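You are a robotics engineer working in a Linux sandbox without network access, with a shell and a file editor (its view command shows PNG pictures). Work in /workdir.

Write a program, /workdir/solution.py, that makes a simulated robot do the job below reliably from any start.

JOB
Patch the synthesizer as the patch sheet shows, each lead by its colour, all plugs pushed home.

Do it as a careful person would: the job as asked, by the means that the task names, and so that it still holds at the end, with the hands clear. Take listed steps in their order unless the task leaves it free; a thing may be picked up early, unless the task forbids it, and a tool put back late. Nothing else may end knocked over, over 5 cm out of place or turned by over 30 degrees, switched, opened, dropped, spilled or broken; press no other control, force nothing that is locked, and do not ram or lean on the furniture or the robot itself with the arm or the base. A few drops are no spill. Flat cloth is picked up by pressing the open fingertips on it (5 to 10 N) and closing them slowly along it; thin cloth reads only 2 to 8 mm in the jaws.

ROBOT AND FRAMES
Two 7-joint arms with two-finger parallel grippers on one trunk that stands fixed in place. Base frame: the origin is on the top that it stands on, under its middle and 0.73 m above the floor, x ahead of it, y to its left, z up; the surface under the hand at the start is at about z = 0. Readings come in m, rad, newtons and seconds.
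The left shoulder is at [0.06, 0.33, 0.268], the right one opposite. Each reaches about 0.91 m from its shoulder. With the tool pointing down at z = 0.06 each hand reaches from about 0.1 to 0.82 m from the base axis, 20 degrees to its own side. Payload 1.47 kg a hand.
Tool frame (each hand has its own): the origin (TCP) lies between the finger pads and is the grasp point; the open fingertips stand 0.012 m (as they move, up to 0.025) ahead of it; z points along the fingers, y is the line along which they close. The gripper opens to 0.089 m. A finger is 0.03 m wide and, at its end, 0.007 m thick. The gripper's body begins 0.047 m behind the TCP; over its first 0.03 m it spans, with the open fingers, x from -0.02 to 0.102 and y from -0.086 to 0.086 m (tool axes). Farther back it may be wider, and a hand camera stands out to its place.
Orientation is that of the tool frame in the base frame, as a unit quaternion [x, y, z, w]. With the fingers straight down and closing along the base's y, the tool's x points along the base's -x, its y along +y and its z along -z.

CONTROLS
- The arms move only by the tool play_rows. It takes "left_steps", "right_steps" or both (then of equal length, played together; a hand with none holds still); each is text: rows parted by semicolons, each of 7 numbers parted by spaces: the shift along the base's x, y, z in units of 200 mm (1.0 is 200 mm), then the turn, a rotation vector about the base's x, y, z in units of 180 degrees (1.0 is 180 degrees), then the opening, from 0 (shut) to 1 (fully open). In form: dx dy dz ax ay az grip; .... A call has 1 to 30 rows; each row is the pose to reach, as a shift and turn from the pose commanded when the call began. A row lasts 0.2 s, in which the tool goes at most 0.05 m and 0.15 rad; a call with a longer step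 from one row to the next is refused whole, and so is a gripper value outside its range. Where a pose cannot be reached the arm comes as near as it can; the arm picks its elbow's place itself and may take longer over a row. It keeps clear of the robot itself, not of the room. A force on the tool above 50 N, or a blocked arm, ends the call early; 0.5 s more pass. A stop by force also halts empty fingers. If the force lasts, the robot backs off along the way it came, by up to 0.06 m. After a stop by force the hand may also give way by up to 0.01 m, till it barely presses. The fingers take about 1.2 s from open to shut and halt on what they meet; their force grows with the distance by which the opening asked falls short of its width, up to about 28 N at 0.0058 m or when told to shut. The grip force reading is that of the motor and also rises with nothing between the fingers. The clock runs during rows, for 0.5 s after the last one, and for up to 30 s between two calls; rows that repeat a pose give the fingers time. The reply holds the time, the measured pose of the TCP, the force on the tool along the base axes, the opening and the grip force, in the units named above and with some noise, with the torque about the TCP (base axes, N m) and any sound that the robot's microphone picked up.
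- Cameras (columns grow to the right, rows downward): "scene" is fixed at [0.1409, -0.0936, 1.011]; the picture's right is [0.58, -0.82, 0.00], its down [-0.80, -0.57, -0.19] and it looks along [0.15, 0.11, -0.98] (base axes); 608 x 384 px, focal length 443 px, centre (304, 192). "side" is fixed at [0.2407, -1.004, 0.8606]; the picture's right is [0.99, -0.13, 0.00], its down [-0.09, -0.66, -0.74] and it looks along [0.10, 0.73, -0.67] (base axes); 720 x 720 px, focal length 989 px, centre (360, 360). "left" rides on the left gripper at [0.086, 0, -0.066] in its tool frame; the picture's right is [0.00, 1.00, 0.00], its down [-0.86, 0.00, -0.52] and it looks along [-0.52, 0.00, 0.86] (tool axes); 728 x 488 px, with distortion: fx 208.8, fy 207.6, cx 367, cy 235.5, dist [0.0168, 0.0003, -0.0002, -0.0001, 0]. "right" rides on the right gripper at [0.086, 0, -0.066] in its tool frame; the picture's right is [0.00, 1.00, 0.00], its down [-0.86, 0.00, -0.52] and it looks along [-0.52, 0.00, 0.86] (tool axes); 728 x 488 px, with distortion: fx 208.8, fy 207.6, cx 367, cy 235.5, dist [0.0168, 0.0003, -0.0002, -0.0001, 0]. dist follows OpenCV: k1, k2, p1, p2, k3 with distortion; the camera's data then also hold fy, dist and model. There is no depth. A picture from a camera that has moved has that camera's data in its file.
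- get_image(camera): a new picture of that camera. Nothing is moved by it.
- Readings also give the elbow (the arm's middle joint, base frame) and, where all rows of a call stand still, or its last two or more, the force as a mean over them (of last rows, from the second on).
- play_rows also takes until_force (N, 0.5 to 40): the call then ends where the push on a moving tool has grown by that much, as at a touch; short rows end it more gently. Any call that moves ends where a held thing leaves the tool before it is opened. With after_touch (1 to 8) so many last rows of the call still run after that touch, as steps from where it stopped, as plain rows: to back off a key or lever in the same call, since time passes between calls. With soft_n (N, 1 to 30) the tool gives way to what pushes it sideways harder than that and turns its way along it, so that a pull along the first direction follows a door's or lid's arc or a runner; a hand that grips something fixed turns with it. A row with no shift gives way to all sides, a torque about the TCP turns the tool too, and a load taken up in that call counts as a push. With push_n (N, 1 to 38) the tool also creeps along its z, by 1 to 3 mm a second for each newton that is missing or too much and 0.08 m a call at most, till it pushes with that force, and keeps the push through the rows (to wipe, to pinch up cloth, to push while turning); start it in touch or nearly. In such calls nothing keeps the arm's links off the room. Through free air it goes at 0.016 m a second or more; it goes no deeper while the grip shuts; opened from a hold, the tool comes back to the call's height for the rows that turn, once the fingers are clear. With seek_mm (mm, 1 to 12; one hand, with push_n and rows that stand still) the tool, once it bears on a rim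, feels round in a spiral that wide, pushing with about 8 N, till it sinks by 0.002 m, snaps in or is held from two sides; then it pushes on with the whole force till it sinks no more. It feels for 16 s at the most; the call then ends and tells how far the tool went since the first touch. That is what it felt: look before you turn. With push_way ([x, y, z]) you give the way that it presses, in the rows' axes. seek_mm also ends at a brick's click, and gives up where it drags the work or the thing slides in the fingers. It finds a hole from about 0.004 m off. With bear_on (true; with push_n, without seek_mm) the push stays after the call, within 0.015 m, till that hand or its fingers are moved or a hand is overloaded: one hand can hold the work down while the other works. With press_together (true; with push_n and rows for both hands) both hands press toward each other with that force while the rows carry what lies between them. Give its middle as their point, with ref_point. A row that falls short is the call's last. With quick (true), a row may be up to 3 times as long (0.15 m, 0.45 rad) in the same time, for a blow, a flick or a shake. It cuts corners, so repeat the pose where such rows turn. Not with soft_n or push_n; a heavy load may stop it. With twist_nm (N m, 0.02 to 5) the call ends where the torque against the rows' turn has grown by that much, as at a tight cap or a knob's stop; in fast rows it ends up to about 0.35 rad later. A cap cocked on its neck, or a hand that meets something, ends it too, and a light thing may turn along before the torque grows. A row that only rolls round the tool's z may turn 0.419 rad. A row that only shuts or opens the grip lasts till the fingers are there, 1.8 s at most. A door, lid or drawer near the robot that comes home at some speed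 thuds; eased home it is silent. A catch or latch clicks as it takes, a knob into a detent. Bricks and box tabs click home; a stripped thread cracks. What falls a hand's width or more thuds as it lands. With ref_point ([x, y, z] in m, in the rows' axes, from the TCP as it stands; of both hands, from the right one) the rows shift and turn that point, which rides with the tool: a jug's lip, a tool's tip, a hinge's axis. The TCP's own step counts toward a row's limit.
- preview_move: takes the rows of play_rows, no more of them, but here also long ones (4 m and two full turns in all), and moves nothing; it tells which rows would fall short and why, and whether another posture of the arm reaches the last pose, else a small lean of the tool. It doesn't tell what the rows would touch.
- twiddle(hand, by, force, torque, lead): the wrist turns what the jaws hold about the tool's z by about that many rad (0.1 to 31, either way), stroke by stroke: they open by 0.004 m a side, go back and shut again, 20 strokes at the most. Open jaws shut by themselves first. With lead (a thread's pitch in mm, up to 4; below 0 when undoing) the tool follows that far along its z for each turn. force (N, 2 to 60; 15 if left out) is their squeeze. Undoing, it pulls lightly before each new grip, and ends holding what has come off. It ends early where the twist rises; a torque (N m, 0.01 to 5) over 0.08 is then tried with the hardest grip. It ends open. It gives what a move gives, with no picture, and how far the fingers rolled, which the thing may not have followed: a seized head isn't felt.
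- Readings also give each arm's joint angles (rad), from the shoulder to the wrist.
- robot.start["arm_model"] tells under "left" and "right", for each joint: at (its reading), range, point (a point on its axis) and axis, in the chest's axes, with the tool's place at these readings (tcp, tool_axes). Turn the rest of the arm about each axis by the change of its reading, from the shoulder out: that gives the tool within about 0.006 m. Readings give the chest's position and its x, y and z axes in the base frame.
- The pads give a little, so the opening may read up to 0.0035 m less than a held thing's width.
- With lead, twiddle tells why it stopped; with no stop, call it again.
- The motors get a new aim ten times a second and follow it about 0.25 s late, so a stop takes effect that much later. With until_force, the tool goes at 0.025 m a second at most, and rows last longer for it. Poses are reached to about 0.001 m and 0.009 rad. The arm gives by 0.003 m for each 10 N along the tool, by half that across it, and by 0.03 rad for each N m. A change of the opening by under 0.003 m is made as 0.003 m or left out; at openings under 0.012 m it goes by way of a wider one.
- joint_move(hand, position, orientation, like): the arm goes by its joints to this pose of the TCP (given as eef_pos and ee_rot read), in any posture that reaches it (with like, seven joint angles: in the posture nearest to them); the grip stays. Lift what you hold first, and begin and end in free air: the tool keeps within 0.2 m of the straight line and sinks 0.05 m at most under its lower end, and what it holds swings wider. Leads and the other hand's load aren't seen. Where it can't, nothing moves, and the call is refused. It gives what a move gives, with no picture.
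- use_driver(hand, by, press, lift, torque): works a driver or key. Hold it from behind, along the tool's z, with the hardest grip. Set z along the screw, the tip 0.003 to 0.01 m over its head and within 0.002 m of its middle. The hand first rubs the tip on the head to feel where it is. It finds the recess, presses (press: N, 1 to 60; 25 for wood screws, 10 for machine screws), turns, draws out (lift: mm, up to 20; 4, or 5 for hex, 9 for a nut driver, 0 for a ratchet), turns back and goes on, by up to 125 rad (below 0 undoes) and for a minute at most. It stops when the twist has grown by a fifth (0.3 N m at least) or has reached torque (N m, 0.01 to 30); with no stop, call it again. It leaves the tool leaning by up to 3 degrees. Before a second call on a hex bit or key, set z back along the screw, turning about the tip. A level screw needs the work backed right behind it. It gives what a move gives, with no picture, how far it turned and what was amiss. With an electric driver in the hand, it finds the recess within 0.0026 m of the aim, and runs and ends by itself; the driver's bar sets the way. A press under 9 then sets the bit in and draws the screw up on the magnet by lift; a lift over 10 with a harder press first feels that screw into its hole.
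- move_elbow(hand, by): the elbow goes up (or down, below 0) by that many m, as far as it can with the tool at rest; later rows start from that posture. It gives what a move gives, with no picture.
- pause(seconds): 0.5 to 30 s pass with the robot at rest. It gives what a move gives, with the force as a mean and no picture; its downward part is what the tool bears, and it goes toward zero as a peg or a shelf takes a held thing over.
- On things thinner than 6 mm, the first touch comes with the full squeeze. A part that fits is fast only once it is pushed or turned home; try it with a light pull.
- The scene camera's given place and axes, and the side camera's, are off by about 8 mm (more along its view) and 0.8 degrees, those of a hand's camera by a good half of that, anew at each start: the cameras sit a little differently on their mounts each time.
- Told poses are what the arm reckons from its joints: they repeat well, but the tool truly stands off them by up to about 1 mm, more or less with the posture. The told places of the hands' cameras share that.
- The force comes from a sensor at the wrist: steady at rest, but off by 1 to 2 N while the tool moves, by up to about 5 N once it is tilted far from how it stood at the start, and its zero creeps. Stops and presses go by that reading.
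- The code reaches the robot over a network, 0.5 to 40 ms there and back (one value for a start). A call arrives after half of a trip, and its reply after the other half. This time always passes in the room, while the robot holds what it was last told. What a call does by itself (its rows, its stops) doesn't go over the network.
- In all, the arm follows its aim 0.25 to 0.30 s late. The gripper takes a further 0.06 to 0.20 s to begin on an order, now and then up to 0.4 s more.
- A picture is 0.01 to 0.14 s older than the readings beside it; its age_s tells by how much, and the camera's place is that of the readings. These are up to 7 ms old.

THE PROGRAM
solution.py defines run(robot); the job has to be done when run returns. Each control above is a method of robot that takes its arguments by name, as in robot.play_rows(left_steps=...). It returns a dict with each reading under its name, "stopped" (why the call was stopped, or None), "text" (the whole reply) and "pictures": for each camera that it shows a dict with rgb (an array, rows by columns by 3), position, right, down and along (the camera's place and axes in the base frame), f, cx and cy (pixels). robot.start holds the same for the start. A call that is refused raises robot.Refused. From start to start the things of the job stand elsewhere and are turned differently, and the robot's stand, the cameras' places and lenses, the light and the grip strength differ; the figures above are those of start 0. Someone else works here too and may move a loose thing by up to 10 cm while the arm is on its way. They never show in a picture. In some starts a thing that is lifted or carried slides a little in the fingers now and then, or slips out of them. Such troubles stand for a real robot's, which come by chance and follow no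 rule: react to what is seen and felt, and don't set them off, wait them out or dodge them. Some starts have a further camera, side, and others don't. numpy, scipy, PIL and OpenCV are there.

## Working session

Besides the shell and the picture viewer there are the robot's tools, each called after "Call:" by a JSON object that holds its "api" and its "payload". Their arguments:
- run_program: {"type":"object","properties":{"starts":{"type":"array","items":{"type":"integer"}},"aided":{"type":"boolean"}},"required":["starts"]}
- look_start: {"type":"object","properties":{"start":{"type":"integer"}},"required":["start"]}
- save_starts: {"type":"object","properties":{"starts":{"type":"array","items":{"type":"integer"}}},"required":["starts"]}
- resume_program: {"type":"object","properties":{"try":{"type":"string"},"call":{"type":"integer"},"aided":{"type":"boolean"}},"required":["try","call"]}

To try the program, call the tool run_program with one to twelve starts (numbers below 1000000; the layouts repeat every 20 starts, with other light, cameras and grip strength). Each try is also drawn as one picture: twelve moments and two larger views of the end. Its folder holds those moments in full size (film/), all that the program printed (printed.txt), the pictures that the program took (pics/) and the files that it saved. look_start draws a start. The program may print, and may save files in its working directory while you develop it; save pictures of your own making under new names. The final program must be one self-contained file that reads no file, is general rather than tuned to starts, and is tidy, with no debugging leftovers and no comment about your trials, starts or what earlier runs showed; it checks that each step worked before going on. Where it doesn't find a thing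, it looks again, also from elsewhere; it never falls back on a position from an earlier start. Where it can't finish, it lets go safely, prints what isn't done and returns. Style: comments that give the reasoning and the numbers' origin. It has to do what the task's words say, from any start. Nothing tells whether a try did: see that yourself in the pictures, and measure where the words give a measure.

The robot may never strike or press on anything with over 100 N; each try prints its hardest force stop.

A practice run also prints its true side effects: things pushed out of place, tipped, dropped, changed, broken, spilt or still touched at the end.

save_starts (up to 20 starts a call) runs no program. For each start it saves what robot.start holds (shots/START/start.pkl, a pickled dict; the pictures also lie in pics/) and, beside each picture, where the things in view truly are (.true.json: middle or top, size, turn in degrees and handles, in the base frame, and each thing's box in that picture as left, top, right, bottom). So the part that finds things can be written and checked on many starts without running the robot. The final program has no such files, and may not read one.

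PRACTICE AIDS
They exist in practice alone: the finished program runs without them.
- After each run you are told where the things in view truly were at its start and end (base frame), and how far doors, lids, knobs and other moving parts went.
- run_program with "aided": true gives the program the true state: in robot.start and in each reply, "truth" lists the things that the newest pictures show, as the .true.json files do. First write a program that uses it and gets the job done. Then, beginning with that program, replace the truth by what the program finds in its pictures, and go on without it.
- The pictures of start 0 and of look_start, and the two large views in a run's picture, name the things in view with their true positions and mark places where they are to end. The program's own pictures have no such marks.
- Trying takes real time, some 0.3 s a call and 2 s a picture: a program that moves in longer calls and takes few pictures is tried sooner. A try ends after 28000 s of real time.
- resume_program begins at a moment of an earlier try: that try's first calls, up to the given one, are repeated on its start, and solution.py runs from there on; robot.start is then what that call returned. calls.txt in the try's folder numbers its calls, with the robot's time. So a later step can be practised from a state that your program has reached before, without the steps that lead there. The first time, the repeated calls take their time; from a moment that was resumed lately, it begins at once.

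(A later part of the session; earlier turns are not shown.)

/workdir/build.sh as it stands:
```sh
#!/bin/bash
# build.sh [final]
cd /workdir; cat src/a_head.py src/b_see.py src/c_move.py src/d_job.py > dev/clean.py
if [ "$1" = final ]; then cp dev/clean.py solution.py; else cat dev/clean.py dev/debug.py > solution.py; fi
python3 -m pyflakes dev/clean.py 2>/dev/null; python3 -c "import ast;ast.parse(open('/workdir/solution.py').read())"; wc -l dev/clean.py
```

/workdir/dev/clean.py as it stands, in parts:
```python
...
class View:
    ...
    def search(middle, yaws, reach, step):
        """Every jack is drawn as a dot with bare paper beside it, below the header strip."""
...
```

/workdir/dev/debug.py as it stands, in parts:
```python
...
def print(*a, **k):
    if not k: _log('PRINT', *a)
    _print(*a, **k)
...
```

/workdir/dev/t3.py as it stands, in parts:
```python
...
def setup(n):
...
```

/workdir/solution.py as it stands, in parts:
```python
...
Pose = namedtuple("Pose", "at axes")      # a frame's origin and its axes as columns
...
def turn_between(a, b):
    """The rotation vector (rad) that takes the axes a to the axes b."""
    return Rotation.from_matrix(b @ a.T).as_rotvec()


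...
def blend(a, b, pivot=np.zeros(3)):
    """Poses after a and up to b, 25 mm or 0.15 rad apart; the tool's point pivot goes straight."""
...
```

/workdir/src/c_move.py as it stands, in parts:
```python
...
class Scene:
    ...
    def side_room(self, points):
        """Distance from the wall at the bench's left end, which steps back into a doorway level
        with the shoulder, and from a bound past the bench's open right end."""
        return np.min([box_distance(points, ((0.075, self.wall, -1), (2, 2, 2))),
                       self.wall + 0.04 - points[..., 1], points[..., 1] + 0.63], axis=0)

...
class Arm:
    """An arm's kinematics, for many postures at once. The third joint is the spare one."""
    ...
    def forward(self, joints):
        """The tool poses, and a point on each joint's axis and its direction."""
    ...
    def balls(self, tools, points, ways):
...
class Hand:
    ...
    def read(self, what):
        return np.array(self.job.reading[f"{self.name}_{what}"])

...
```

```bash
cd /workdir && grep -E "probe|find_hole|SNAP|PRINT|regrip|<- take|first touch" runs/017_start1/log.txt | sed -E 's/^\[ *[0-9]+\] *//; s/q \[[^]]*\]//' | cut -c1-260
```

```text
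SNAP 0 clock 80.1
<- take 7.6s c[ 0.275  -0.2633  0.0165] ax[-1.     0.002 -0.   ]
find_hole ('OUT', 3)
NOTE t141 ['the right tool went since the first touch: [-0.0004, 0.0001, -0.0072]', 'stopped in row 5 (right hand): it sank and bears again, or is held from two sides; the commanded pose is now the measured one']
play_ r #76 t141 [0.3439, 0.002, 0.1096]   F [0.5, 0.3, 0.8] w 0.0152  ['the right tool went since the first touch: [-0.0004, 0.0001, -0.0072]', 'stopped in row 5 (right hand): it sank and bears again, or is held from two sides; the commanded pose is now the m
probe c[0.3641 0.0021 0.0881] ax[ 0.013  0.004 -1.   ] [('r', [0.364, 0.002, 0.087], -88.0, 1), ('r', [0.306, -0.262, 0.017], -31.0, 83)]
<- find_hole 5.2s True
NOTE t156 ['the right tool went since the first touch: [-0.0005, 0.0003, -0.0142]', 'heard: snap', 'stopped in row 5 (right hand): it sank and bears again, or is held from two sides; the commanded pose is now the measured one']
play_ r #77 t156 [0.3433, 0.0024, 0.0954]   F [0.8, -0.2, 1.0] w 0.0152  ['the right tool went since the first touch: [-0.0005, 0.0003, -0.0142]', 'heard: snap', 'stopped in row 5 (right hand): it sank and bears again, or is held from two sides; the commanded 
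probe c[0.3657 0.0025 0.0761] ax[ 0.119  0.001 -0.993] [('r', [0.364, 0.002, 0.076], -86.0, 0), ('r', [0.306, -0.261, 0.017], -35.0, 84)]
SNAP 1 clock 167.0
<- take 8.0s c[ 0.306  -0.2609  0.0192] ax[-0.632 -0.77  -0.084]
regrip red
probe c[ 0.3522 -0.0517  0.2359] ax[-0.879  0.337 -0.338] [('r', [0.365, 0.002, 0.076], -86.0, 0), ('r', [0.353, -0.05, 0.234], -48.0, 70)]
find_hole ('IN', 0)
NOTE t302 ['the right tool went since the first touch: [-0.0007, 0.0001, -0.007]', 'stopped in row 5 (right hand): it sank and bears again, or is held from two sides; the commanded pose is now the measured one']
play_ r #156 t302 [0.3093, 0.1523, 0.1148]   F [0.6, 0.4, 0.9] w 0.0147  ['the right tool went since the first touch: [-0.0007, 0.0001, -0.007]', 'stopped in row 5 (right hand): it sank and bears again, or is held from two sides; the commanded pose is now the 
probe c[0.3095 0.152  0.087 ] ax[ 0.01  -0.002 -1.   ] [('r', [0.365, 0.002, 0.076], -86.0, 0), ('r', [0.309, 0.152, 0.087], 21.0, 1)]
<- find_hole 6.1s True
NOTE t309 ['the right tool went since the first touch: [0.0003, -0.001, -0.0113]', 'heard: snap', 'stopped in row 5 (right hand): it sank and bears again, or is held from two sides; the commanded pose is now the measured one']
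play_ r #157 t309 [0.3093, 0.1515, 0.1034]   F [0.5, -0.3, 1.4] w 0.0147  ['the right tool went since the first touch: [0.0003, -0.001, -0.0113]', 'heard: snap', 'stopped in row 5 (right hand): it sank and bears again, or is held from two sides; the commanded 
probe c[0.3093 0.1517 0.0756] ax[ 0.003  0.018 -1.   ] [('r', [0.365, 0.002, 0.076], -86.0, 0), ('r', [0.309, 0.152, 0.076], 21.0, 0)]
SNAP 2 clock 324.1
<- take 10.2s c[0.2747 0.3121 0.0163] ax[-0.99  -0.141 -0.01 ]
find_hole ('IN', 3)
NOTE t410 ['the left tool went since the first touch: [-0.0006, -0.0004, -0.0075]', 'stopped in row 5 (left hand): it sank and bears again, or is held from two sides; the commanded pose is now the measured one']
play_ l #209 t410 [0.2856, 0.0051, 0.1086]   F [1.2, 0.1, 1.5] w 0.0152  ['the left tool went since the first touch: [-0.0006, -0.0004, -0.0075]', 'stopped in row 5 (left hand): it sank and bears again, or is held from two sides; the commanded pose is now the 
probe c[0.3092 0.0013 0.0889] ax[ 0.031 -0.003 -1.   ] [('g', [0.267, 0.306, 0.018], -152.0, 81), ('g', [0.309, 0.002, 0.087], -107.0, 1)]
<- find_hole 7.0s True
NOTE t420 ['the left tool went since the first touch: [0.0001, -0.0006, -0.0138]', 'heard: snap', 'stopped in row 5 (left hand): it sank and bears again, or is held from two sides; the commanded pose is now the measured one']
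play_ l #210 t420 [0.2858, 0.0043, 0.0947]   F [1.4, 0.0, 1.5] w 0.0147  ['the left tool went since the first touch: [0.0001, -0.0006, -0.0138]', 'heard: snap', 'stopped in row 5 (left hand): it sank and bears again, or is held from two sides; the commanded po
probe c[0.3112 0.0011 0.0772] ax[ 0.119 -0.017 -0.993] [('g', [0.269, 0.304, 0.018], -151.0, 81), ('g', [0.31, 0.002, 0.076], -106.0, 0)]
SNAP 3 clock 437.5
<- take 7.7s c[0.2677 0.3004 0.0176] ax[-0.488  0.859 -0.153]
regrip green
probe c[0.3539 0.1019 0.325 ] ax[-0.734 -0.499 -0.461] [('g', [0.352, 0.102, 0.325], -98.0, 62), ('g', [0.31, 0.002, 0.076], -106.0, 0)]
find_hole ('OUT', 5)
NOTE t571 ['the left tool went since the first touch: [-0.0006, 0.001, -0.0069]', 'stopped in row 5 (left hand): it sank and bears again, or is held from two sides; the commanded pose is now the measured one']
play_ l #287 t571 [0.3635, -0.0982, 0.118]   F [0.4, -0.8, 0.5] w 0.0147  ['the left tool went since the first touch: [-0.0006, 0.001, -0.0069]', 'stopped in row 5 (left hand): it sank and bears again, or is held from two sides; the commanded pose is now the m
probe c[ 0.3638 -0.0991  0.0905] ax[ 0.008 -0.019 -1.   ] [('g', [0.365, -0.098, 0.088], -161.0, 1), ('g', [0.31, 0.002, 0.076], -106.0, 0)]
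<- find_hole 7.7s True
play_ l #288 t588 [0.3641, -0.0985, 0.1165]   F [-2.3, 1.3, 4.9] w 0.0147  ['the left tool went since the first touch: [0.0004, -0.0001, -0.0015]']
probe c[ 0.3642 -0.0994  0.089 ] ax[ 0.002 -0.017 -1.   ] [('g', [0.365, -0.098, 0.086], -162.0, 1), ('g', [0.31, 0.002, 0.076], -106.0, 0)]
SNAP 4 clock 611.9
<- take 9.2s c[0.2761 0.2612 0.0165] ax[-0.99  -0.138 -0.   ]
find_hole ('IN', 2)
NOTE t683 ['the left tool went since the first touch: [-0.0005, -0.0002, -0.0068]', 'stopped in row 5 (left hand): it sank and bears again, or is held from two sides; the commanded pose is now the measured one']
play_ l #335 t683 [0.2883, 0.0506, 0.1118]   F [1.2, 0.4, 0.4] w 0.0152  ['the left tool went since the first touch: [-0.0005, -0.0002, -0.0068]', 'stopped in row 5 (left hand): it sank and bears again, or is held from two sides; the commanded pose is now the 
probe c[0.3098 0.0509 0.091 ] ax[ 0.021  0.004 -1.   ] [('b', [0.309, 0.051, 0.088], -90.0, 1), ('b', [0.24, 0.197, 0.018], 58.0, 80)]
<- find_hole 6.4s True
NOTE t694 ['the left tool went since the first touch: [-0.0007, -0.0005, -0.0159]', 'heard: snap', 'stopped in row 5 (left hand): it sank and bears again, or is held from two sides; the commanded pose is now the measured one']
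play_ l #336 t694 [0.2873, 0.0498, 0.0957]   F [1.5, 0.5, 0.4] w 0.0152  ['the left tool went since the first touch: [-0.0007, -0.0005, -0.0159]', 'heard: snap', 'stopped in row 5 (left hand): it sank and bears again, or is held from two sides; the commanded p
probe c[0.3114 0.0515 0.078 ] ax[ 0.157  0.012 -0.987] [('b', [0.31, 0.052, 0.076], -85.0, 0), ('b', [0.24, 0.198, 0.017], 57.0, 80)]
SNAP 5 clock 711.8
<- take 9.6s c[0.2425 0.2004 0.0182] ax[-0.956  0.203 -0.213]
regrip blue
probe c[0.3539 0.0217 0.3253] ax[-0.734 -0.502 -0.458] [('b', [0.31, 0.052, 0.076], -85.0, 0), ('b', [0.351, 0.021, 0.324], -29.0, 65)]
find_hole ('OUT', 0)
NOTE t847 ['the left tool went since the first touch: [-0.0006, 0.0013, -0.0071]', 'stopped in row 5 (left hand): it sank and bears again, or is held from two sides; the commanded pose is now the measured one']
play_ l #416 t847 [0.3646, 0.1513, 0.1186]   F [1.3, 0.2, 1.1] w 0.0147  ['the left tool went since the first touch: [-0.0006, 0.0013, -0.0071]', 'stopped in row 5 (left hand): it sank and bears again, or is held from two sides; the commanded pose is now the m
probe c[0.3649 0.1506 0.0907] ax[ 0.009 -0.021 -1.   ] [('b', [0.31, 0.052, 0.076], -85.0, 0), ('b', [0.365, 0.152, 0.088], -16.0, 1)]
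<- find_hole 13.4s True
NOTE t855 ['the left tool went since the first touch: [-0.0009, 0.0006, -0.0119]', 'heard: snap', 'stopped in row 5 (left hand): it sank and bears again, or is held from two sides; the commanded pose is now the measured one']
play_ l #417 t855 [0.364, 0.1519, 0.1065]   F [0.4, -0.3, 1.1] w 0.0147  ['the left tool went since the first touch: [-0.0009, 0.0006, -0.0119]', 'heard: snap', 'stopped in row 5 (left hand): it sank and bears again, or is held from two sides; the commanded po
probe c[0.3645 0.1511 0.0786] ax[ 0.017 -0.027 -0.999] [('b', [0.31, 0.052, 0.076], -85.0, 0), ('b', [0.365, 0.152, 0.076], -16.0, 0)]
SNAP 6 clock 869.9
<- take 13.6s c[ 0.2758 -0.2112  0.0165] ax[-1.    -0.001  0.   ]
PRINT Trouble: the plug slipped out of the grip.
SNAP 7 clock 932.5
<- take 12.9s c[ 0.2721 -0.1998  0.0165] ax[-0.985  0.175  0.001]
find_hole ('IN', 5)
NOTE t992 ['the right tool went since the first touch: [-0.0003, 0.0002, -0.007]', 'stopped in row 5 (right hand): it sank and bears again, or is held from two sides; the commanded pose is now the measured one']
play_ r #488 t992 [0.2886, -0.0906, 0.1116]   F [0.9, 0.4, 1.5] w 0.0152  ['the right tool went since the first touch: [-0.0003, 0.0002, -0.007]', 'stopped in row 5 (right hand): it sank and bears again, or is held from two sides; the commanded pose is now the
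probe c[ 0.3093 -0.0979  0.0907] ax[ 0.033 -0.008 -0.999] [('y', [0.272, -0.145, 0.017], -125.0, 82), ('y', [0.309, -0.098, 0.088], -112.0, 1)]
<- find_hole 9.3s True
NOTE t1004 ['the right tool went since the first touch: [0.0, 0.0012, -0.0125]', 'stopped in row 5 (right hand): it sank and bears again, or is held from two sides; the commanded pose is now the measured one']
play_ r #489 t1004 [0.2886, -0.0893, 0.0991]   F [0.2, -0.7, 2.4] w 0.0152  ['the right tool went since the first touch: [0.0, 0.0012, -0.0125]', 'stopped in row 5 (right hand): it sank and bears again, or is held from two sides; the commanded pose is now the 
probe c[ 0.3106 -0.0982  0.0803] ax[ 0.11  -0.064 -0.992] [('y', [0.272, -0.146, 0.017], -123.0, 82), ('y', [0.31, -0.098, 0.079], -114.0, 1)]
PRINT Trouble: the yellow plug does not go in.
PRINT A cord has tugged at the hand.
SNAP 8 clock 1062.4
<- take 12.2s c[ 0.2646 -0.1695  0.0167] ax[-0.876  0.481  0.009]
find_hole ('IN', 5)
NOTE t1122 ['the right tool went since the first touch: [-0.0002, 0.0003, -0.0062]', 'stopped in row 5 (right hand): it sank and bears again, or is held from two sides; the commanded pose is now the measured one']
play_ r #544 t1122 [0.2885, -0.091, 0.1115]   F [1.2, 0.3, 1.2] w 0.0152  ['the right tool went since the first touch: [-0.0002, 0.0003, -0.0062]', 'stopped in row 5 (right hand): it sank and bears again, or is held from two sides; the commanded pose is now th
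probe c[ 0.3093 -0.0983  0.0908] ax[ 0.032 -0.005 -0.999] [('y', [0.309, -0.098, 0.089], -114.0, 1), ('y', [0.257, -0.26, 0.017], 89.0, 90)]
<- find_hole 7.6s True
NOTE t1128 ['the right tool went since the first touch: [0.0002, 0.0019, -0.0117]', 'stopped in row 5 (right hand): it sank and bears again, or is held from two sides; the commanded pose is now the measured one']
play_ r #545 t1128 [0.2886, -0.0889, 0.0995]   F [0.6, -0.5, 2.4] w 0.0152  ['the right tool went since the first touch: [0.0002, 0.0019, -0.0117]', 'stopped in row 5 (right hand): it sank and bears again, or is held from two sides; the commanded pose is now t
probe c[ 0.3105 -0.0981  0.0808] ax[ 0.101 -0.063 -0.993] [('y', [0.31, -0.098, 0.079], -117.0, 1), ('y', [0.257, -0.259, 0.017], -89.0, 90)]
PRINT Trouble: the yellow plug does not go in.
PRINT A cord has tugged at the hand.
SNAP 9 clock 1181.5
<- take 6.6s c[ 0.3307 -0.1972  0.0173] ax[-0.232  0.963 -0.136]
find_hole ('IN', 5)
NOTE t1232 ['the right tool went since the first touch: [-0.0003, 0.0, -0.0062]', 'stopped in row 5 (right hand): it sank and bears again, or is held from two sides; the commanded pose is now the measured one']
play_ r #590 t1232 [0.2925, -0.0927, 0.1141]   F [1.1, 0.3, 1.1] w 0.0152  ['the right tool went since the first touch: [-0.0003, 0.0, -0.0062]', 'stopped in row 5 (right hand): it sank and bears again, or is held from two sides; the commanded pose is now the 
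probe c[ 0.3096 -0.0985  0.0919] ax[ 0.026  0.004 -1.   ] [('y', [0.309, -0.098, 0.089], -138.0, 1), ('y', [0.174, -0.233, 0.008], 10.0, 85)]
<- find_hole 9.1s True
NOTE t1238 ['the right tool went since the first touch: [-0.0005, 0.001, -0.0145]', 'heard: snap', 'stopped in row 5 (right hand): it sank and bears again, or is held from two sides; the commanded pose is now the measured one']
play_ r #591 t1238 [0.2918, -0.0915, 0.0995]   F [0.9, -0.5, 1.3] w 0.0152  ['the right tool went since the first touch: [-0.0005, 0.001, -0.0145]', 'heard: snap', 'stopped in row 5 (right hand): it sank and bears again, or is held from two sides; the commande
probe c[ 0.3104 -0.0986  0.0789] ax[ 0.102 -0.034 -0.994] [('y', [0.309, -0.098, 0.076], -140.0, 1), ('y', [0.174, -0.232, 0.008], -58.0, 85)]
SNAP 10 clock 1252.6
<- take 5.7s c[ 0.1751 -0.2377  0.0064] ax[-0.943  0.314 -0.113]
regrip yellow
probe c[ 0.3563 -0.0479  0.3357] ax[-0.453  0.709 -0.541] [('y', [0.31, -0.098, 0.076], -140.0, 0), ('y', [0.353, -0.046, 0.336], -4.0, 59)]
find_hole ('OUT', 1)
NOTE t1375 ['the right tool went since the first touch: [-0.0001, 0.0, -0.0102]', 'stopped in row 5 (right hand): it sank and bears again, or is held from two sides; the commanded pose is now the measured one']
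play_ r #662 t1375 [0.3648, 0.102, 0.1257]   F [-0.3, -0.2, 1.0] w 0.0152  ['the right tool went since the first touch: [-0.0001, 0.0, -0.0102]', 'stopped in row 5 (right hand): it sank and bears again, or is held from two sides; the commanded pose is now the 
probe c[0.3642 0.1014 0.0972] ax[-0.005 -0.006 -1.   ] [('y', [0.31, -0.098, 0.076], -140.0, 0), ('y', [0.366, 0.103, 0.095], 32.0, 3)]
<- find_hole 4.8s True
NOTE t1383 ['the right tool went since the first touch: [-0.0016, -0.0009, -0.0073]', 'stopped in row 5 (right hand): it sank and bears again, or is held from two sides; the commanded pose is now the measured one']
play_ r #663 t1383 [0.3632, 0.1012, 0.1183]   F [-1.0, -1.1, 1.1] w 0.0152  ['the right tool went since the first touch: [-0.0016, -0.0009, -0.0073]', 'stopped in row 5 (right hand): it sank and bears again, or is held from two sides; the commanded pose is now
probe c[0.3632 0.1009 0.0898] ax[ 0.015  0.003 -1.   ] [('y', [0.31, -0.098, 0.076], -140.0, 0), ('y', [0.365, 0.103, 0.087], 32.0, 1)]
PRINT All four leads are patched.
```

```bash
cd /workdir && awk '/SNAP 2 /,/SNAP 5 /' runs/017_start2/log.txt | grep -v -E "fit_plug|view " | sed -E "s/^\[ *[0-9]+\] *//; s/'hardest press.*//; s/dq0.0[01]//; s/ w 0\.0[0-9]+//; s/\['stopped in row ([0-9]+) \((left|right) hand\): /[r\1 /" | cut -c1-200 | awk 'NR>8' | head -150
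```

```text
joint l #177 t400 [0.2333, 0.2419, 0.2316] q [ 0.16 -1.48  0.92  2.87  0.22  1.41 -2.59] dq0.03 F [-0.4, 0.7, -0.5]  
play_ l #178 t405 [0.2334, 0.2423, 0.3215] q [ 0.03 -1.43  0.7   2.65  0.05  1.51 -2.71]  F [-0.8, 1.1, -0.2] 3 
joint l #179 t408 [0.4187, 0.2602, 0.234] q [-0.76 -0.57  0.9   2.35  0.3   1.18 -1.94] dq0.06 F [-0.3, 0.4, -0.1]  
joint l #180 t409 [0.4594, 0.2875, 0.2165] q [-0.88 -0.36  0.9   2.29  0.32  1.09 -1.72]  F [-0.6, 0.3, -0.5]  
<- find_loose 10.9s ['c[0.2721 0.2051 0.0165] ax[-1.    -0.014  0.   ]', 'c[0.2717 0.2494 0.0146] ax[-1.    -0.006  0.03 ]']
TRUTH [('g', [0.269, 0.251, 0.017], -90.0, 90), ('g', [0.27, 0.207, 0.017], -90.0, 90)]
choose_direct
<- choose_direct 1.8s ('left c[0.2721 0.2051 0.0165] ax[-1.    -0.014  0.   ] open 0.030 cost 2.46 held [-0.0116 -0.      0.0218] [0.5  0.   0.87] q [ 0.29  0.55 -0.    2.1   0.22  1.53 -2.94]', ('IN'
take green
joint l #181 t413 [0.4586, 0.2879, 0.3101] q [-0.54 -0.32  0.55  2.08  0.17  1.34 -1.62] dq0.06 F [-0.5, 0.6, -0.3]  
joint l #182 t415 [0.4007, -0.0511, 0.4821] q [-0.25 -0.04  1.02  1.42  0.11  1.47 -1.83] dq0.06 F [-0.5, 0.0, -0.4]  
joint l #183 t416 [0.3873, 0.0878, 0.3535] q [ 0.33  0.04  0.18  1.62  0.19  1.81 -2.31]  F [-0.4, 0.4, -0.2]  
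joint l #184 t418 [0.3116, 0.1893, 0.308] q [ 0.92  0.12 -0.64  1.82  0.26  2.15 -2.78] dq0.06 F [-0.5, 0.4, -0.1]  
joint l #185 t419 [0.2936, 0.205, 0.3121] q [ 1.03  0.13 -0.82  1.86  0.28  2.23 -2.88] dq0.08 F [-0.6, 0.2, -0.4]  
joint l #186 t420 [0.2936, 0.2047, 0.165] q [ 0.56  0.28 -0.3   2.07  0.26  1.84 -2.94]  F [-0.7, 0.5, -0.4]  
joint l #187 t422 [0.2929, 0.2046, 0.067] q [ 0.25  0.48  0.04  2.11  0.21  1.59 -2.91] dq0.04 F [-0.9, 0.4, -0.5]  
play_ l #188 t423 [0.2944, 0.2046, 0.0516] q [ 0.25  0.51  0.04  2.1   0.21  1.56 -2.92]  F [-0.6, 0.6, -0.2]  
play_ l #189 t425 [0.294, 0.2042, 0.0354] q [ 0.25  0.55  0.04  2.11  0.21  1.51 -2.92]  F [-0.9, 0.5, 0.5] 3 [r10 TOUCH']
play_ l #190 t426 [0.2938, 0.2042, 0.0362] q [ 0.25  0.54  0.04  2.11  0.21  1.51 -2.92]  F [-0.5, 0.3, -0.5]  
play_ l #191 t428 [0.2938, 0.2042, 0.0362] q [ 0.25  0.54  0.04  2.11  0.21  1.51 -2.92]  F [-0.6, 0.2, -0.4]  
<- take 10.0s c[0.2721 0.2052 0.0165] ax[-1.    -0.018 -0.   ]
TRUTH [('g', [0.269, 0.251, 0.017], -90.0, 90), ('g', [0.27, 0.205, 0.017], -89.0, 90)]
insert green ('IN', 3)
bring green ('IN', 3) True
play_ l #192 t432 [0.2802, 0.1823, 0.0751] q [ 0.27  0.34  0.09  2.22  0.24  1.48 -2.89]  F [-0.6, 0.6, -0.7] 3.5 
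play_ l #193 t435 [0.2551, 0.1379, 0.0944] q [ 0.36  0.09  0.17  2.4   0.3   1.31 -2.83]  F [-0.5, 0.3, -0.8] 3.5 
play_ l #194 t439 [0.2316, 0.0729, 0.1253] q [ 0.49 -0.18  0.32  2.53  0.35  1.09 -2.68]  F [-0.5, 0.4, -0.7] 3.5 
joint l #195 t440 [0.2312, 0.0729, 0.1253] q [-0.04 -0.26  0.84  2.52  0.48  1.14 -2.79] dq0.07 F [-0.4, 0.6, -0.6]  
play_ l #196 t444 [0.2415, -0.0135, 0.1332] q [ 0.02 -0.37  1.08  2.54  0.44  0.74 -2.62]  F [-0.6, 0.8, -0.3] 3.5 
play_ l #197 t447 [0.263, -0.056, 0.1608] q [-0.08 -0.44  1.24  2.48  0.34  0.61 -2.52]  F [-0.5, 1.7, -1.3] 3.5 
joint l #198 t449 [0.2622, -0.0565, 0.1608] q [ 0.58 -0.18  0.58  2.49 -0.21  0.59 -2.11] dq0.02 F [-0.4, 1.7, -1.1]  
play_ l #199 t451 [0.2735, -0.073, 0.152] q [ 0.51 -0.11  0.65  2.48 -0.48  0.51 -1.89]  F [-0.6, 3.6, -1.4] 3.5 [r5 TOUCH']
play_ l #200 t453 [0.2562, -0.0469, 0.1599] q [ 0.6  -0.2   0.55  2.5  -0.13  0.62 -2.18]  F [-0.9, 0.5, -0.7] 10 
PRINT A cord has tugged at the hand.
play_ l #201 t455 [0.2569, -0.0462, 0.1878] q [ 0.63 -0.26  0.52  2.46 -0.08  0.72 -2.22]  F [0.5, 2.3, -2.5] 3.5 [r5 TOUCH']
play_ l #202 t457 [0.2556, -0.048, 0.1598] q [ 0.61 -0.2   0.54  2.51 -0.13  0.61 -2.18]  F [-0.6, 0.6, -0.7] 10 
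PRINT A cord has tugged at the hand.
play_ l #203 t459 [0.2562, -0.0468, 0.1877] q [ 0.64 -0.26  0.51  2.47 -0.08  0.7  -2.23]  F [0.5, 2.3, -2.4] 3.5 [r5 TOUCH']
play_ l #204 t461 [0.2549, -0.0489, 0.1595] q [ 0.62 -0.2   0.54  2.5  -0.14  0.62 -2.18]  F [-0.9, 0.7, -0.5] 10 
PRINT A cord has tugged at the hand.
play_ l #205 t463 [0.2557, -0.0483, 0.1881] q [ 0.64 -0.25  0.51  2.46 -0.08  0.71 -2.22]  F [0.7, 2.4, -2.9] 3.5 [r6 TOUCH']
play_ l #206 t465 [0.2537, -0.0493, 0.1603] q [ 0.63 -0.21  0.54  2.51 -0.14  0.61 -2.17]  F [-0.5, 0.5, -0.6] 10 
PRINT A cord has tugged at the hand.
play_ l #207 t467 [0.2544, -0.0485, 0.1845] q [ 0.65 -0.25  0.51  2.48 -0.1   0.69 -2.22]  F [0.7, 1.9, -2.2] 3.5 [r5 TOUCH']
play_ l #208 t469 [0.2531, -0.0502, 0.161] q [ 0.63 -0.2   0.53  2.51 -0.15  0.61 -2.17]  F [-0.5, 0.6, -0.5] 10 
PRINT A cord has tugged at the hand.
<- bring TROUBLE the cord is caught 
<- insert TROUBLE the cord is caught [('y', [0.273, -0.274, 0.017], -90.0, 90), ('y', [0.274, -0.318, 0.017], -89.0, 90), ('g', [0.276, 0.199, 0.017], -157.0, 81), ('g', [0.266, -0.055, 0.132], -112.0
<- plug_in TROUBLE the cord is caught 
PRINT Trouble: the cord is caught.
let_go green
let_go green
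lay_down green
<- lay_down TROUBLE the left arm finds no way for the plug 
PRINT Laying the green plug down: the left arm finds no way for the plug.
play_ l #209 t473 [0.2525, -0.0511, 0.0961] q [ 0.56 -0.02  0.57  2.55 -0.42  0.43 -1.94]  F [-2.5, 0.8, -0.3] 3 [r8 TOUCH']
play_ l #210 t474 [0.2534, -0.0499, 0.0972] q [ 0.56 -0.02  0.57  2.56 -0.41  0.43 -1.96]  F [-0.4, 0.7, -0.7]  
play_ l #211 t479 [0.2533, -0.05, 0.1924] q [ 0.66 -0.26  0.5   2.46 -0.09  0.71 -2.24]  F [-0.1, 1.6, -1.4] 3 
joint l #212 t480 [0.2531, -0.0496, 0.1935] q [ 0.22 -0.39  0.92  2.46  0.2   0.72 -2.45] dq0.02 F [-0.5, 0.9, -0.4]  
play_ l #213 t485 [0.2535, -0.05, 0.2896] q [ 0.27 -0.5   0.78  2.26  0.22  1.02 -2.52]  F [-0.4, 0.7, -1.0] 3 
play_ l #214 t486 [0.2538, -0.0498, 0.3143] q [ 0.28 -0.5   0.76  2.2   0.2   1.08 -2.52]  F [-0.2, 0.7, -0.7] 3 
SNAP 3 clock 486.4
plug_in green
joint l #215 t488 [0.5254, 0.1682, 0.4951] q [-0.21 -0.48  0.43  2.02  0.26  0.83 -2.5 ]  F [-0.4, 0.7, -0.8]  
joint l #216 t490 [0.5596, 0.3305, 0.5722] q [-0.44 -0.48  0.32  1.95  0.33  0.73 -2.52] dq0.03 F [-0.7, 1.0, -0.7]  
joint r #217 t491 [0.3612, -0.0806, 0.3481] q [ 0.68 -0.29  0.01  2.    0.    1.44 -2.45]  F [0.1, 0.5, 0.2]  
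find_loose green
joint r #218 t493 [0.2549, -0.0564, 0.3153] q [ 0.95 -0.49  0.01  2.25  0.    1.38 -2.19]  F [0.3, 0.5, -0.2]  
joint r #219 t496 [0.5508, -0.2833, 0.5408] q [ 0.12 -0.45 -0.02  1.98 -0.01  0.77 -2.28] dq0.02 F [0.5, 1.1, 0.1]  
joint r #220 t497 [0.5604, -0.3298, 0.5724] q [-0.01 -0.45  0.01  1.95  0.    0.7  -2.3 ]  F [0.3, 1.3, 0.1]  
joint r #221 t498 [0.4319, 0.0746, 0.3512] q [ 0.78 -0.01  0.12  1.8  -0.2   1.04 -1.97] dq0.12 F [0.2, 0.1, 0.2]  
joint r #222 t500 [0.3108, 0.153, 0.2843] q [ 1.12  0.14  0.07  1.75 -0.28  1.16 -1.86] dq0.07 F [0.1, 0.6, -0.7]  
joint r #223 t500 [0.3111, 0.153, 0.3128] q [ 1.12  0.13  0.08  1.68 -0.27  1.24 -1.87] dq0.08 F [0.7, 0.7, 0.2]  
joint r #224 t504 [0.5658, -0.1823, 0.5042] q [ 0.3  -0.3   0.    1.88 -0.07  0.84 -2.2 ] dq0.02 F [0.4, 0.5, 0.0]  
joint r #225 t505 [0.5603, -0.3297, 0.5725] q [-0.01 -0.45  0.01  1.95  0.01  0.7  -2.31]  F [0.7, 1.4, 0.1]  
joint r #226 t508 [0.3698, -0.0961, 0.4297] q [ 0.88 -0.66 -0.11  2.22 -0.25  1.11 -1.79]  F [0.6, 0.7, 0.2]  
joint r #227 t509 [0.1747, -0.0878, 0.3182] q [ 1.72 -0.87 -0.19  2.5  -0.48  1.49 -1.31] dq0.05 F [0.3, 0.6, 0.2]  
joint r #228 t511 [0.1173, -0.1259, 0.2693] q [ 2.28 -1.   -0.26  2.68 -0.65  1.75 -0.98] dq0.08 F [0.6, 1.1, -0.1]  
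<- find_loose 12.5s ['c[0.2303 0.0116 0.0316] ax[-0.355 -0.801 -0.482]', 'c[0.2687 0.2076 0.0165] ax[-0.663  0.749 -0.   ]']
TRUTH [('g', [0.268, 0.21, 0.017], -145.0, 88), ('g', [0.23, 0.009, 0.029], 173.0, 62)]
choose_direct
<- choose_direct 2.8s ('left c[0.2303 0.0116 0.0316] ax[-0.355 -0.801 -0.482] open 0.023 cost 1.22 held [-0.0034 -0.      0.0201] [0.71 0.   0.71] q [ 0.54 -0.12  0.6   2.81  0.96  0.24 -1.86]', ('IN'
take green
joint r #229 t515 [0.118, -0.1262, 0.3149] q [ 1.86 -0.95  0.03  2.57 -0.48  1.67 -1.28] dq0.05 F [0.3, 1.1, -0.3]  
joint r #230 t517 [0.2949, -0.0659, 0.406] q [ 0.98 -0.71  0.01  2.28 -0.26  1.21 -1.76]  F [0.4, 0.7, 0.4]  
joint r #231 t520 [0.5459, -0.2833, 0.5537] q [ 0.12 -0.48 -0.01  1.99 -0.04  0.74 -2.23] dq0.02 F [0.3, 1.4, 0.2]  
joint r #232 t521 [0.5602, -0.3294, 0.5715] q [-0.   -0.45  0.    1.95  0.01  0.7  -2.31]  F [0.5, 1.3, 0.4]  
play_ l #233 t523 [0.5598, 0.3299, 0.5719] q [-0.44 -0.48  0.32  1.95  0.32  0.72 -2.52]  F [-0.3, 1.1, -0.3]  
joint l #234 t525 [0.3263, 0.0476, 0.3675] q [ 0.01 -0.74  0.51  2.3   0.6   1.2  -1.83] dq0.05 F [-0.2, 0.7, -0.5]  
joint l #235 t526 [0.232, 0.022, 0.3162] q [ 0.14 -0.81  0.57  2.4   0.69  1.33 -1.63] dq0.06 F [-0.3, 0.6, -0.1]  
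joint l #236 t527 [0.2319, 0.0219, 0.224] q [ 0.29 -0.72  0.6   2.63  0.73  1.02 -1.65]  F [-0.3, 0.5, -0.7]  
joint l #237 t529 [0.2314, 0.0213, 0.1324] q [ 0.18 -0.57  0.86  2.76  0.97  0.74 -1.82] dq0.05 F [-0.4, 0.4, -0.1]  
joint l #238 t530 [0.2313, 0.0222, 0.0858] q [ 0.24 -0.33  0.88  2.8   1.01  0.48 -1.87] dq0.02 F [-0.2, 0.2, -0.2]  
play_ l #239 t532 [0.232, 0.0216, 0.0702] q [ 0.23 -0.24  0.91  2.8   1.03  0.37 -1.89]  F [-0.3, 0.7, -0.3]  
play_ l #240 t534 [0.2317, 0.0215, 0.0515] q [ 0.22 -0.12  0.92  2.79  1.05  0.26 -1.94]  F [0.0, 0.4, -0.2] 3 
play_ l #241 t536 [0.2317, 0.0215, 0.0515] q [ 0.22 -0.12  0.92  2.79  1.05  0.26 -1.94]  F [-0.1, 0.4, 0.1]  
<- take 11.0s c[0.2298 0.0119 0.0315] ax[-0.361 -0.798 -0.483]
TRUTH [('g', [0.268, 0.21, 0.017], -145.0, 88), ('g', [0.229, 0.01, 0.029], 172.0, 62)]
insert green ('IN', 3)
bring green ('IN', 3) True
play_ l #242 t540 [0.2421, -0.0004, 0.1048] q [ 0.17 -0.36  0.99  2.73  0.74  0.46 -1.8 ]  F [-0.4, 0.8, -0.6] 3.5 
play_ l #243 t542 [0.257, -0.0312, 0.1343] q [ 0.03 -0.44  1.17  2.64  0.44  0.46 -1.82]  F [-0.4, 1.0, -0.7] 3.5 
joint l #244 t544 [0.2567, -0.0321, 0.1343] q [ 0.55 -0.23  0.6   2.64 -0.17  0.42 -1.37]  F [-0.5, 0.7, -0.2]  
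play_ l #245 t547 [0.2786, -0.0722, 0.1565] q [ 0.36 -0.15  0.8   2.52 -0.78  0.46 -1.26]  F [-0.8, 1.3, -0.7] 3.5 
joint l #246 t548 [0.2783, -0.0727, 0.1556] q [ 1.14 -0.09  0.05  2.49 -0.94  0.55 -1.15] dq0.05 F [-0.8, 0.8, -0.8]  
play_ l #247 t551 [0.2952, -0.1016, 0.139] q [ 1.13  0.04  0.08  2.42 -1.41  0.57 -1.07]  F [-1.0, 1.5, -0.8] 3.5 
synth 41 None
<- bring 26.8s -20
find_hole ('IN', 3)
play_ l #248 t552 [0.2956, -0.1015, 0.1286] q [ 1.13  0.07  0.08  2.42 -1.45  0.57 -1.03]  F [-0.6, 1.3, -0.6] 4 
NOTE t557 ['the left tool went since the first touch: [-0.0013, 0.001, -0.0073]', 'stopped in row 5 (left hand): it sank and bears again, or is held from two sides; the commanded pose is now the measu
play_ l #249 t557 [0.2945, -0.1005, 0.1082] q [ 1.14  0.13  0.09  2.42 -1.58  0.6  -0.87]  F [-0.2, 1.0, 0.3]  ['the left tool went since the first touch: [-0.0013, 0.001, -0.0073]', 'stopped in row 5
probe c[ 0.3073 -0.1053  0.0907] ax[ 0.026 -0.018 -0.999] [('g', [0.275, 0.187, 0.02], -144.0, 77), ('g', [0.308, -0.106, 0.088], 113.0, 0)]
<- find_hole 9.2s True
NOTE t566 ['the left tool went since the first touch: [-0.0011, 0.0006, -0.0129]', 'heard: snap', 'stopped in row 5 (left hand): it sank and bears again, or is held from two sides; the commanded pose 
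play_ l #250 t566 [0.2931, -0.0999, 0.095] q [ 1.15  0.17  0.11  2.43 -1.7   0.67 -0.72]  F [-0.4, 0.7, 0.4]  ['the left tool went since the first touch: [-0.0011, 0.0006, -0.0129]', 'heard: snap', 's
probe c[ 0.3069 -0.1051  0.0784] ax[ 0.086 -0.044 -0.995] [('g', [0.275, 0.187, 0.02], -144.0, 77), ('g', [0.308, -0.106, 0.076], 113.0, 1)]
play_ l #251 t567 [0.2931, -0.1, 0.095] q [ 1.15  0.17  0.11  2.43 -1.7   0.67 -0.72]  F [-0.1, 0.8, -0.3]  
leave green
joint l #252 t568 [0.2929, -0.1, 0.1028] q [ 1.15  0.15  0.11  2.43 -1.68  0.66 -0.75] dq0.03 F [-0.5, 0.7, -0.4]  
play_ l #253 t570 [0.293, -0.1, 0.1028] q [ 1.15  0.15  0.11  2.43 -1.68  0.66 -0.75]  F [-0.5, 0.8, -0.5]  
play_ l #254 t572 [0.2601, -0.089, 0.1147] q [ 1.19  0.06  0.16  2.5  -1.58  0.7  -0.78]  F [-0.3, 0.6, -0.3] 3 
play_ l #255 t576 [0.2596, -0.0883, 0.2088] q [ 1.18 -0.19  0.16  2.51 -1.27  0.71 -1.15]  F [-0.5, 0.7, -0.2] 3 
NOTE t581 ['the left forearm leant on something, up to 58 N', 
play_ l #256 t581 [0.2565, -0.0907, 0.289] q [ 1.22 -0.33  0.15  2.43 -1.02  0.8  -1.47]  F [-0.4, 0.8, -0.4] 3 ['the left forearm leant on something, up to 58 N', 
<- leave TROUBLE the left arm was stopped: stopped in row 13 (left hand): the arm was blocked (forearm on something outside); the commanded pose is now the measured one [('y', [0.273, -0.274, 0.017], 
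<- insert TROUBLE the left arm was stopped: stopped in row 13 (left hand): the arm was blocked (forearm on something outside); the commanded pose is now the measured one [('y', [0.273, -0.274, 0.017],
<- plug_in TROUBLE the left arm was stopped: stopped in row 13 (left hand): the arm was blocked (forearm on something outside); the commanded pose is now the measured one 
PRINT Trouble: the left arm was stopped: stopped in row 13 (left hand): the arm was blocked (forearm on something outside); the commanded pose is now the measured one.
let_go green
NOTE t583 ['the left forearm leant on something, up to 58 N', 
play_ l #257 t583 [0.2528, -0.1039, 0.294] q [ 1.22 -0.29  0.17  2.37 -1.    0.83 -1.5 ]  F [-0.6, 1.2, -0.5] 3 ['the left forearm leant on something, up to 58 N', 
<- let_go TROUBLE the left arm was stopped: stopped in row 3 (left hand): the arm was blocked (forearm on something outside); the commanded pose is now the measured one 
PRINT Letting go: the left arm was stopped: stopped in row 3 (left hand): the arm was blocked (forearm on something outside); the commanded pose is now the measured one.
let_go green
SNAP 4 clock 582.9
plug_in green
play_ l #258 t585 [0.2526, -0.1036, 0.3227] q [ 1.23 -0.32  0.16  2.33 -0.94  0.87 -1.58]  F [-0.5, 0.8, -0.6] 3 [
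joint l #259 t586 [0.2528, -0.1038, 0.3223] q [ 0.73 -0.39  0.6   2.35 -0.74  0.74 -1.71]  F [-0.4, 0.7, -0.5]  [
joint l #260 t589 [0.5411, 0.1847, 0.4955] q [-0.08 -0.45  0.34  2.04  0.01  0.74 -2.29] dq0.05 F [-0.3, 0.5, -0.4]  [
joint l #261 t590 [0.5598, 0.3301, 0.5724] q [-0.36 -0.47  0.26  1.94  0.27  0.72 -2.48] dq0.05 F [-0.5, 1.1, -0.4]  [
joint r #262 t592 [0.3613, -0.0801, 0.3478] q [ 0.68 -0.3   0.01  2.    0.    1.44 -2.45]  F [0.0, 0.4, 0.5]  [
find_loose green
joint r #263 t593 [0.5599, -0.3301, 0.5725] q [-0.   -0.45  0.    1.95  0.02  0.7  -2.31] dq0.02 F [0.4, 1.5, 0.4]  [
joint l #264 t596 [0.2373, 0.1955, 0.2689] q [-0.11 -1.1   0.32  2.68  0.52  1.56 -2.09] dq0.05 F [-0.4, 0.2, -0.1]  [
joint l #265 t597 [0.198, 0.194, 0.2432] q [-0.01 -1.16  0.3   2.76  0.51  1.63 -2.  ]  F [-0.1, 0.5, 0.2]  [
joint l #266 t598 [0.1975, 0.1937, 0.3134] q [-0.11 -1.11  0.27  2.54  0.48  1.8  -2.01] dq0.07 F [-0.2, 0.4, -0.3]  [
joint l #267 t605 [0.4207, 0.1928, 0.2592] q [-0.42 -0.42  0.56  2.31  0.51  1.21 -1.66] dq0.06 F [-0.5, 0.8, -0.2]  [
joint l #268 t606 [0.4211, 0.1927, 0.3135] q [-0.11 -0.39  0.27  2.19  0.37  1.31 -1.52] dq0.04 F [-0.5, 0.2, -0.1]  [
joint l #269 t613 [0.5571, 0.3152, 0.5408] q [-0.4  -0.47  0.31  1.97  0.32  0.78 -2.41]  F [-0.5, 0.7, -0.1]  [
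```

```bash
cd /workdir && awk '$2>448 && $2<457' runs/017_start2/calls.txt | cut -c1-80; cat > dev/h9.py <<'E'
exec(open('dev/h5.py').read().split("if __name__=='__main__':\n    job=load")[0])
import re
job=setup(2); h=job.left
L=open('runs/017_start2/log.txt').read().split('\n')
for i,l in enumerate(L):
    if 'leant' in l and 'NOTE' not in l and ' q [' in l:
        q=np.array(re.search(r'q \[([^]]*)\]',l).group(1).split(),float)
        b=h.arm.balls(*h.arm.forward(q))[0]; e=b[:,1]+Arm.RADII; k=np.argsort(-e)[:3]
        print(re.search(r'#\d+ t\d+',l).group(0),q,[(int(j),b[j].round(3).tolist(),round(e[j],3)) for j in k], 'room %.3f'%(job.scene.side_room(b)-Arm.RADII).min())
# largest extents without contact
rows=[]
for l in L:
    m=re.search(r'(joint|play_) l #(\d+).* q \[([^]]*)\]',l)
    if m and 'leant' not in l:
        q=np.array(m.group(3).split(),float); b=h.arm.balls(*h.arm.forward(q))[0]; e=b[:,1]+Arm.RADII; j=e.argmax(); rows.append((e[j],int(m.group(2)),int(j),b[j].round(3).tolist()))
for r in sorted(rows,reverse=True)[:14]: print('free %.3f'%r[0],r[1:])
E
python3 dev/h9.py
```

```text
252 448.9 s joint_move
253 450.8 s play_rows
254 452.9 s play_rows
255 455.1 s play_rows
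#256 t581 [ 1.22 -0.33  0.15  2.43 -1.02  0.8  -1.47] [(2, [0.1, 0.384, 0.565], np.float64(0.439)), (1, [0.037, 0.37, 0.562], np.float64(0.43)), (3, [-0.027, 0.357, 0.559], np.float64(0.412))] room -0.020
#257 t583 [ 1.22 -0.29  0.17  2.37 -1.    0.83 -1.5 ] [(2, [0.104, 0.371, 0.567], np.float64(0.426)), (1, [0.04, 0.359, 0.563], np.float64(0.419)), (0, [0.05, 0.344, 0.416], np.float64(0.404))] room -0.007
#289 t650 [ 0.57 -0.09  0.04  2.2   0.05  1.63  2.46] [(2, [0.118, 0.368, 0.565], np.float64(0.423)), (0, [0.07, 0.322, 0.416], np.float64(0.382)), (1, [0.081, 0.314, 0.564], np.float64(0.374))] room -0.004
#290 t654 [ 0.6  -0.11  0.09  1.98  0.02  1.83  2.44] [(2, [0.115, 0.365, 0.565], np.float64(0.42)), (0, [0.067, 0.322, 0.416], np.float64(0.382)), (1, [0.074, 0.315, 0.565], np.float64(0.375))] room -0.001
#691 t1498 [ 1.21 -0.28  0.14  2.37 -0.69  0.96 -1.54] [(2, [0.105, 0.371, 0.566], np.float64(0.426)), (1, [0.042, 0.356, 0.564], np.float64(0.416)), (0, [0.051, 0.343, 0.416], np.float64(0.403))] room -0.007
#692 t1501 [ 1.22 -0.33  0.15  2.26 -0.62  1.09 -1.66] [(2, [0.1, 0.384, 0.565], np.float64(0.439)), (1, [0.037, 0.37, 0.562], np.float64(0.43)), (3, [-0.027, 0.357, 0.559], np.float64(0.412))] room -0.020
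#693 t1503 [ 1.17 -0.33  0.18  2.21 -0.62  1.   -1.71] [(2, [0.096, 0.384, 0.566], np.float64(0.439)), (1, [0.033, 0.369, 0.562], np.float64(0.429)), (0, [0.047, 0.349, 0.415], np.float64(0.409))] room -0.020
#694 t1505 [ 0.45 -0.27  0.41  1.7  -1.2   1.14 -2.44] [(2, [0.071, 0.368, 0.57], np.float64(0.423)), (0, [0.041, 0.327, 0.415], np.float64(0.387)), (1, [0.022, 0.325, 0.563], np.float64(0.385))] room -0.004
free 0.483 (724, 2, [-0.081, 0.428, 0.52])
free 0.478 (723, 2, [-0.086, 0.423, 0.519])
free 0.468 (751, 2, [-0.019, 0.413, 0.55])
free 0.463 (750, 2, [-0.012, 0.408, 0.553])
free 0.454 (730, 2, [-0.183, 0.399, 0.439])
free 0.452 (711, 2, [-0.059, 0.397, 0.54])
free 0.448 (722, 2, [-0.055, 0.393, 0.543])
free 0.447 (1, 2, [0.04, 0.392, 0.566])
free 0.446 (236, 2, [-0.061, 0.391, 0.541])
free 0.440 (741, 2, [-0.025, 0.385, 0.555])
free 0.439 (607, 2, [-0.07, 0.384, 0.538])
free 0.438 (374, 2, [0.002, 0.383, 0.562])
free 0.436 (749, 2, [0.03, 0.381, 0.567])
free 0.436 (810, 2, [-0.074, 0.381, 0.537])
```

```bash
cd /workdir && cat > dev/h10.py <<'E'
exec(open('dev/h5.py').read().split("if __name__=='__main__':\n    job=load")[0])
import re
job=setup(2)
def drift(arm,q,goal,W):
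    q=q.copy(); T=arm.forward(q)[0]
    for p in blend(Pose(T.at[0],T.axes[0]),goal):
      for _ in range(3):
        tools,points,ways=arm.forward(q)
        J=np.concatenate([np.cross(ways,tools.at[:,None]-points),ways],axis=2)[0].T
        e=np.concatenate([p.at-tools.at[0],turn_between(tools.axes[0],p.axes)])
        q=q+W*(np.linalg.pinv(J*W)@e)
    return q
res=[]
for run in ('017_start2','017_start1'):
    last={}
    for l in open(f'runs/{run}/log.txt'):
        m=re.search(r'(joint|play_) ([lr]) #(\d+).* q \[([^]]*)\]',l)
        if not m: continue
        q=np.array(m.group(4).split(),float); h=job.left if m.group(2)=='l' else job.right
        if m.group(1)=='play_' and h.name in last and 'leant' not in l:
            q0=last[h.name]; T=h.arm.forward(np.array([q0,q]))[0]
            if np.linalg.norm(T.at[0]-T.at[1])>0.04:
                g=Pose(T.at[1],T.axes[1]); res.append((q[2]-q0[2],drift(h.arm,q0,g,np.ones(7))[2]-q0[2],q0[2],q0[1]))
        last[h.name]=q
res=np.array(res); print(len(res),'keep',np.percentile(abs(res[:,0]),[50,90,100]),'minnorm',np.percentile(abs(res[:,0]-res[:,1]),[50,90,100])); print(res[np.argsort(-abs(res[:,0]-res[:,1]))[:8]])
E
python3 dev/h10.py
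cat > dev/x_look.py <<'E'
def run(robot):
    import cv2
    for c in ('scene','left','right','side'):
        try: cv2.imwrite(c+'.png',robot.get_image(camera=c)['pictures'][c]['rgb'][...,::-1])
        except Exception as e: print(c,e)
E
cp dev/x_look.py solution.py
```

```text
215 keep [0.05  0.226 0.45 ] minnorm [0.007 0.018 0.102]
[[-0.1    0.002 -0.17  -0.06 ]
 [-0.1   -0.004  0.12   0.17 ]
 [-0.01   0.076  0.09   0.18 ]
 [-0.07  -0.003  0.16   0.17 ]
 [ 0.02   0.087  0.36   0.04 ]
 [ 0.06   0.101  0.72   0.18 ]
 [ 0.08   0.049  0.83   0.21 ]
 [-0.03  -0.     0.86   0.14 ]]
```

Call:
{"api": "resume_program", "payload": {"try": "017_start2", "call": 253}}

```text
start 2: the program ran to its end; ended at 451 s after 4 calls; force stops 0; side effects: modular green b is still touched; modular red is still touched; picture: runs/018_start2/film.png
truly, at the start (base frame, m): yellow synthesizer lead middle [0.414, -0.296, 0.013]; yellow synthesizer plug middle [0.273, -0.274, 0.017], turned -90.0 degrees; yellow synthesizer plug middle [0.274, -0.318, 0.017], turned -90.0 degrees; green synthesizer lead middle [0.41, 0.229, 0.013]; green synthesizer plug middle [0.269, 0.251, 0.017], turned -90.0 degrees; green synthesizer plug middle [0.27, 0.207, 0.017], turned -90.0 degrees; red synthesizer lead middle [0.415, -0.39, 0.013]; red synthesizer plug middle [0.274, -0.369, 0.017], turned -90.0 degrees; red synthesizer plug middle [0.274, -0.413, 0.017], turned -90.0 degrees; blue synthesizer lead middle [0.411, 0.135, 0.013]; blue synthesizer plug middle [0.27, 0.156, 0.017], turned -90.0 degrees; blue synthesizer plug middle [0.27, 0.112, 0.017], turned -90.0 degrees; desktop synthesizer middle [0.368, -0.081, 0.045], turned -90.0 degrees; synthesizer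 kit board middle [0.368, -0.081, 0.005], turned -90.0 degrees; patch sheet middle [0.649, -0.054, 0.133], turned -90.0 degrees
truly, at the end (base frame, m): yellow synthesizer lead middle [0.414, -0.295, 0.013]; yellow synthesizer plug middle [0.273, -0.274, 0.017], turned -90.0 degrees; yellow synthesizer plug middle [0.274, -0.318, 0.017], turned -89.0 degrees; green synthesizer lead middle [0.35, 0.036, 0.121]; green synthesizer plug middle [0.274, 0.199, 0.018], turned -157.0 degrees; green synthesizer plug middle [0.29, -0.079, 0.126], turned -112.0 degrees; red synthesizer lead middle [0.3, -0.081, 0.167]; red synthesizer plug middle [0.363, -0.106, 0.076], turned 106.0 degrees; red synthesizer plug middle [0.307, 0.043, 0.076], turned -158.0 degrees; blue synthesizer lead middle [0.411, 0.135, 0.013]; blue synthesizer plug middle [0.27, 0.156, 0.017], turned -90.0 degrees; blue synthesizer plug middle [0.27, 0.112, 0.017], turned -90.0 degrees; desktop synthesizer middle [0.368, -0.081, 0.045], turned -90.0 degrees; synthesizer kit board middle [0.368, -0.081, 0.005], turned -90.0 degrees; patch sheet middle [0.649, -0.054, 0.133], turned -90.0 degrees
```

```bash
cd /workdir && ./build.sh >/dev/null; cd runs/018_start2 && ls && python3 -c "
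import cv2,numpy as np
a=cv2.imread('scene.png'); l=cv2.imread('left.png'); r=cv2.imread('right.png')
import os
s=cv2.imread('side.png') if os.path.exists('side.png') else r
ims=[cv2.resize(x,(728,488)) for x in (l,s[150:600,100:720] if s is not r else r)]
cv2.imwrite('/workdir/mine/z.png',np.hstack(ims))"
```

```text
calls.txt
film
film.png
left.png
pics
printed.txt
right.png
scene.png
side.png
solution.py
```

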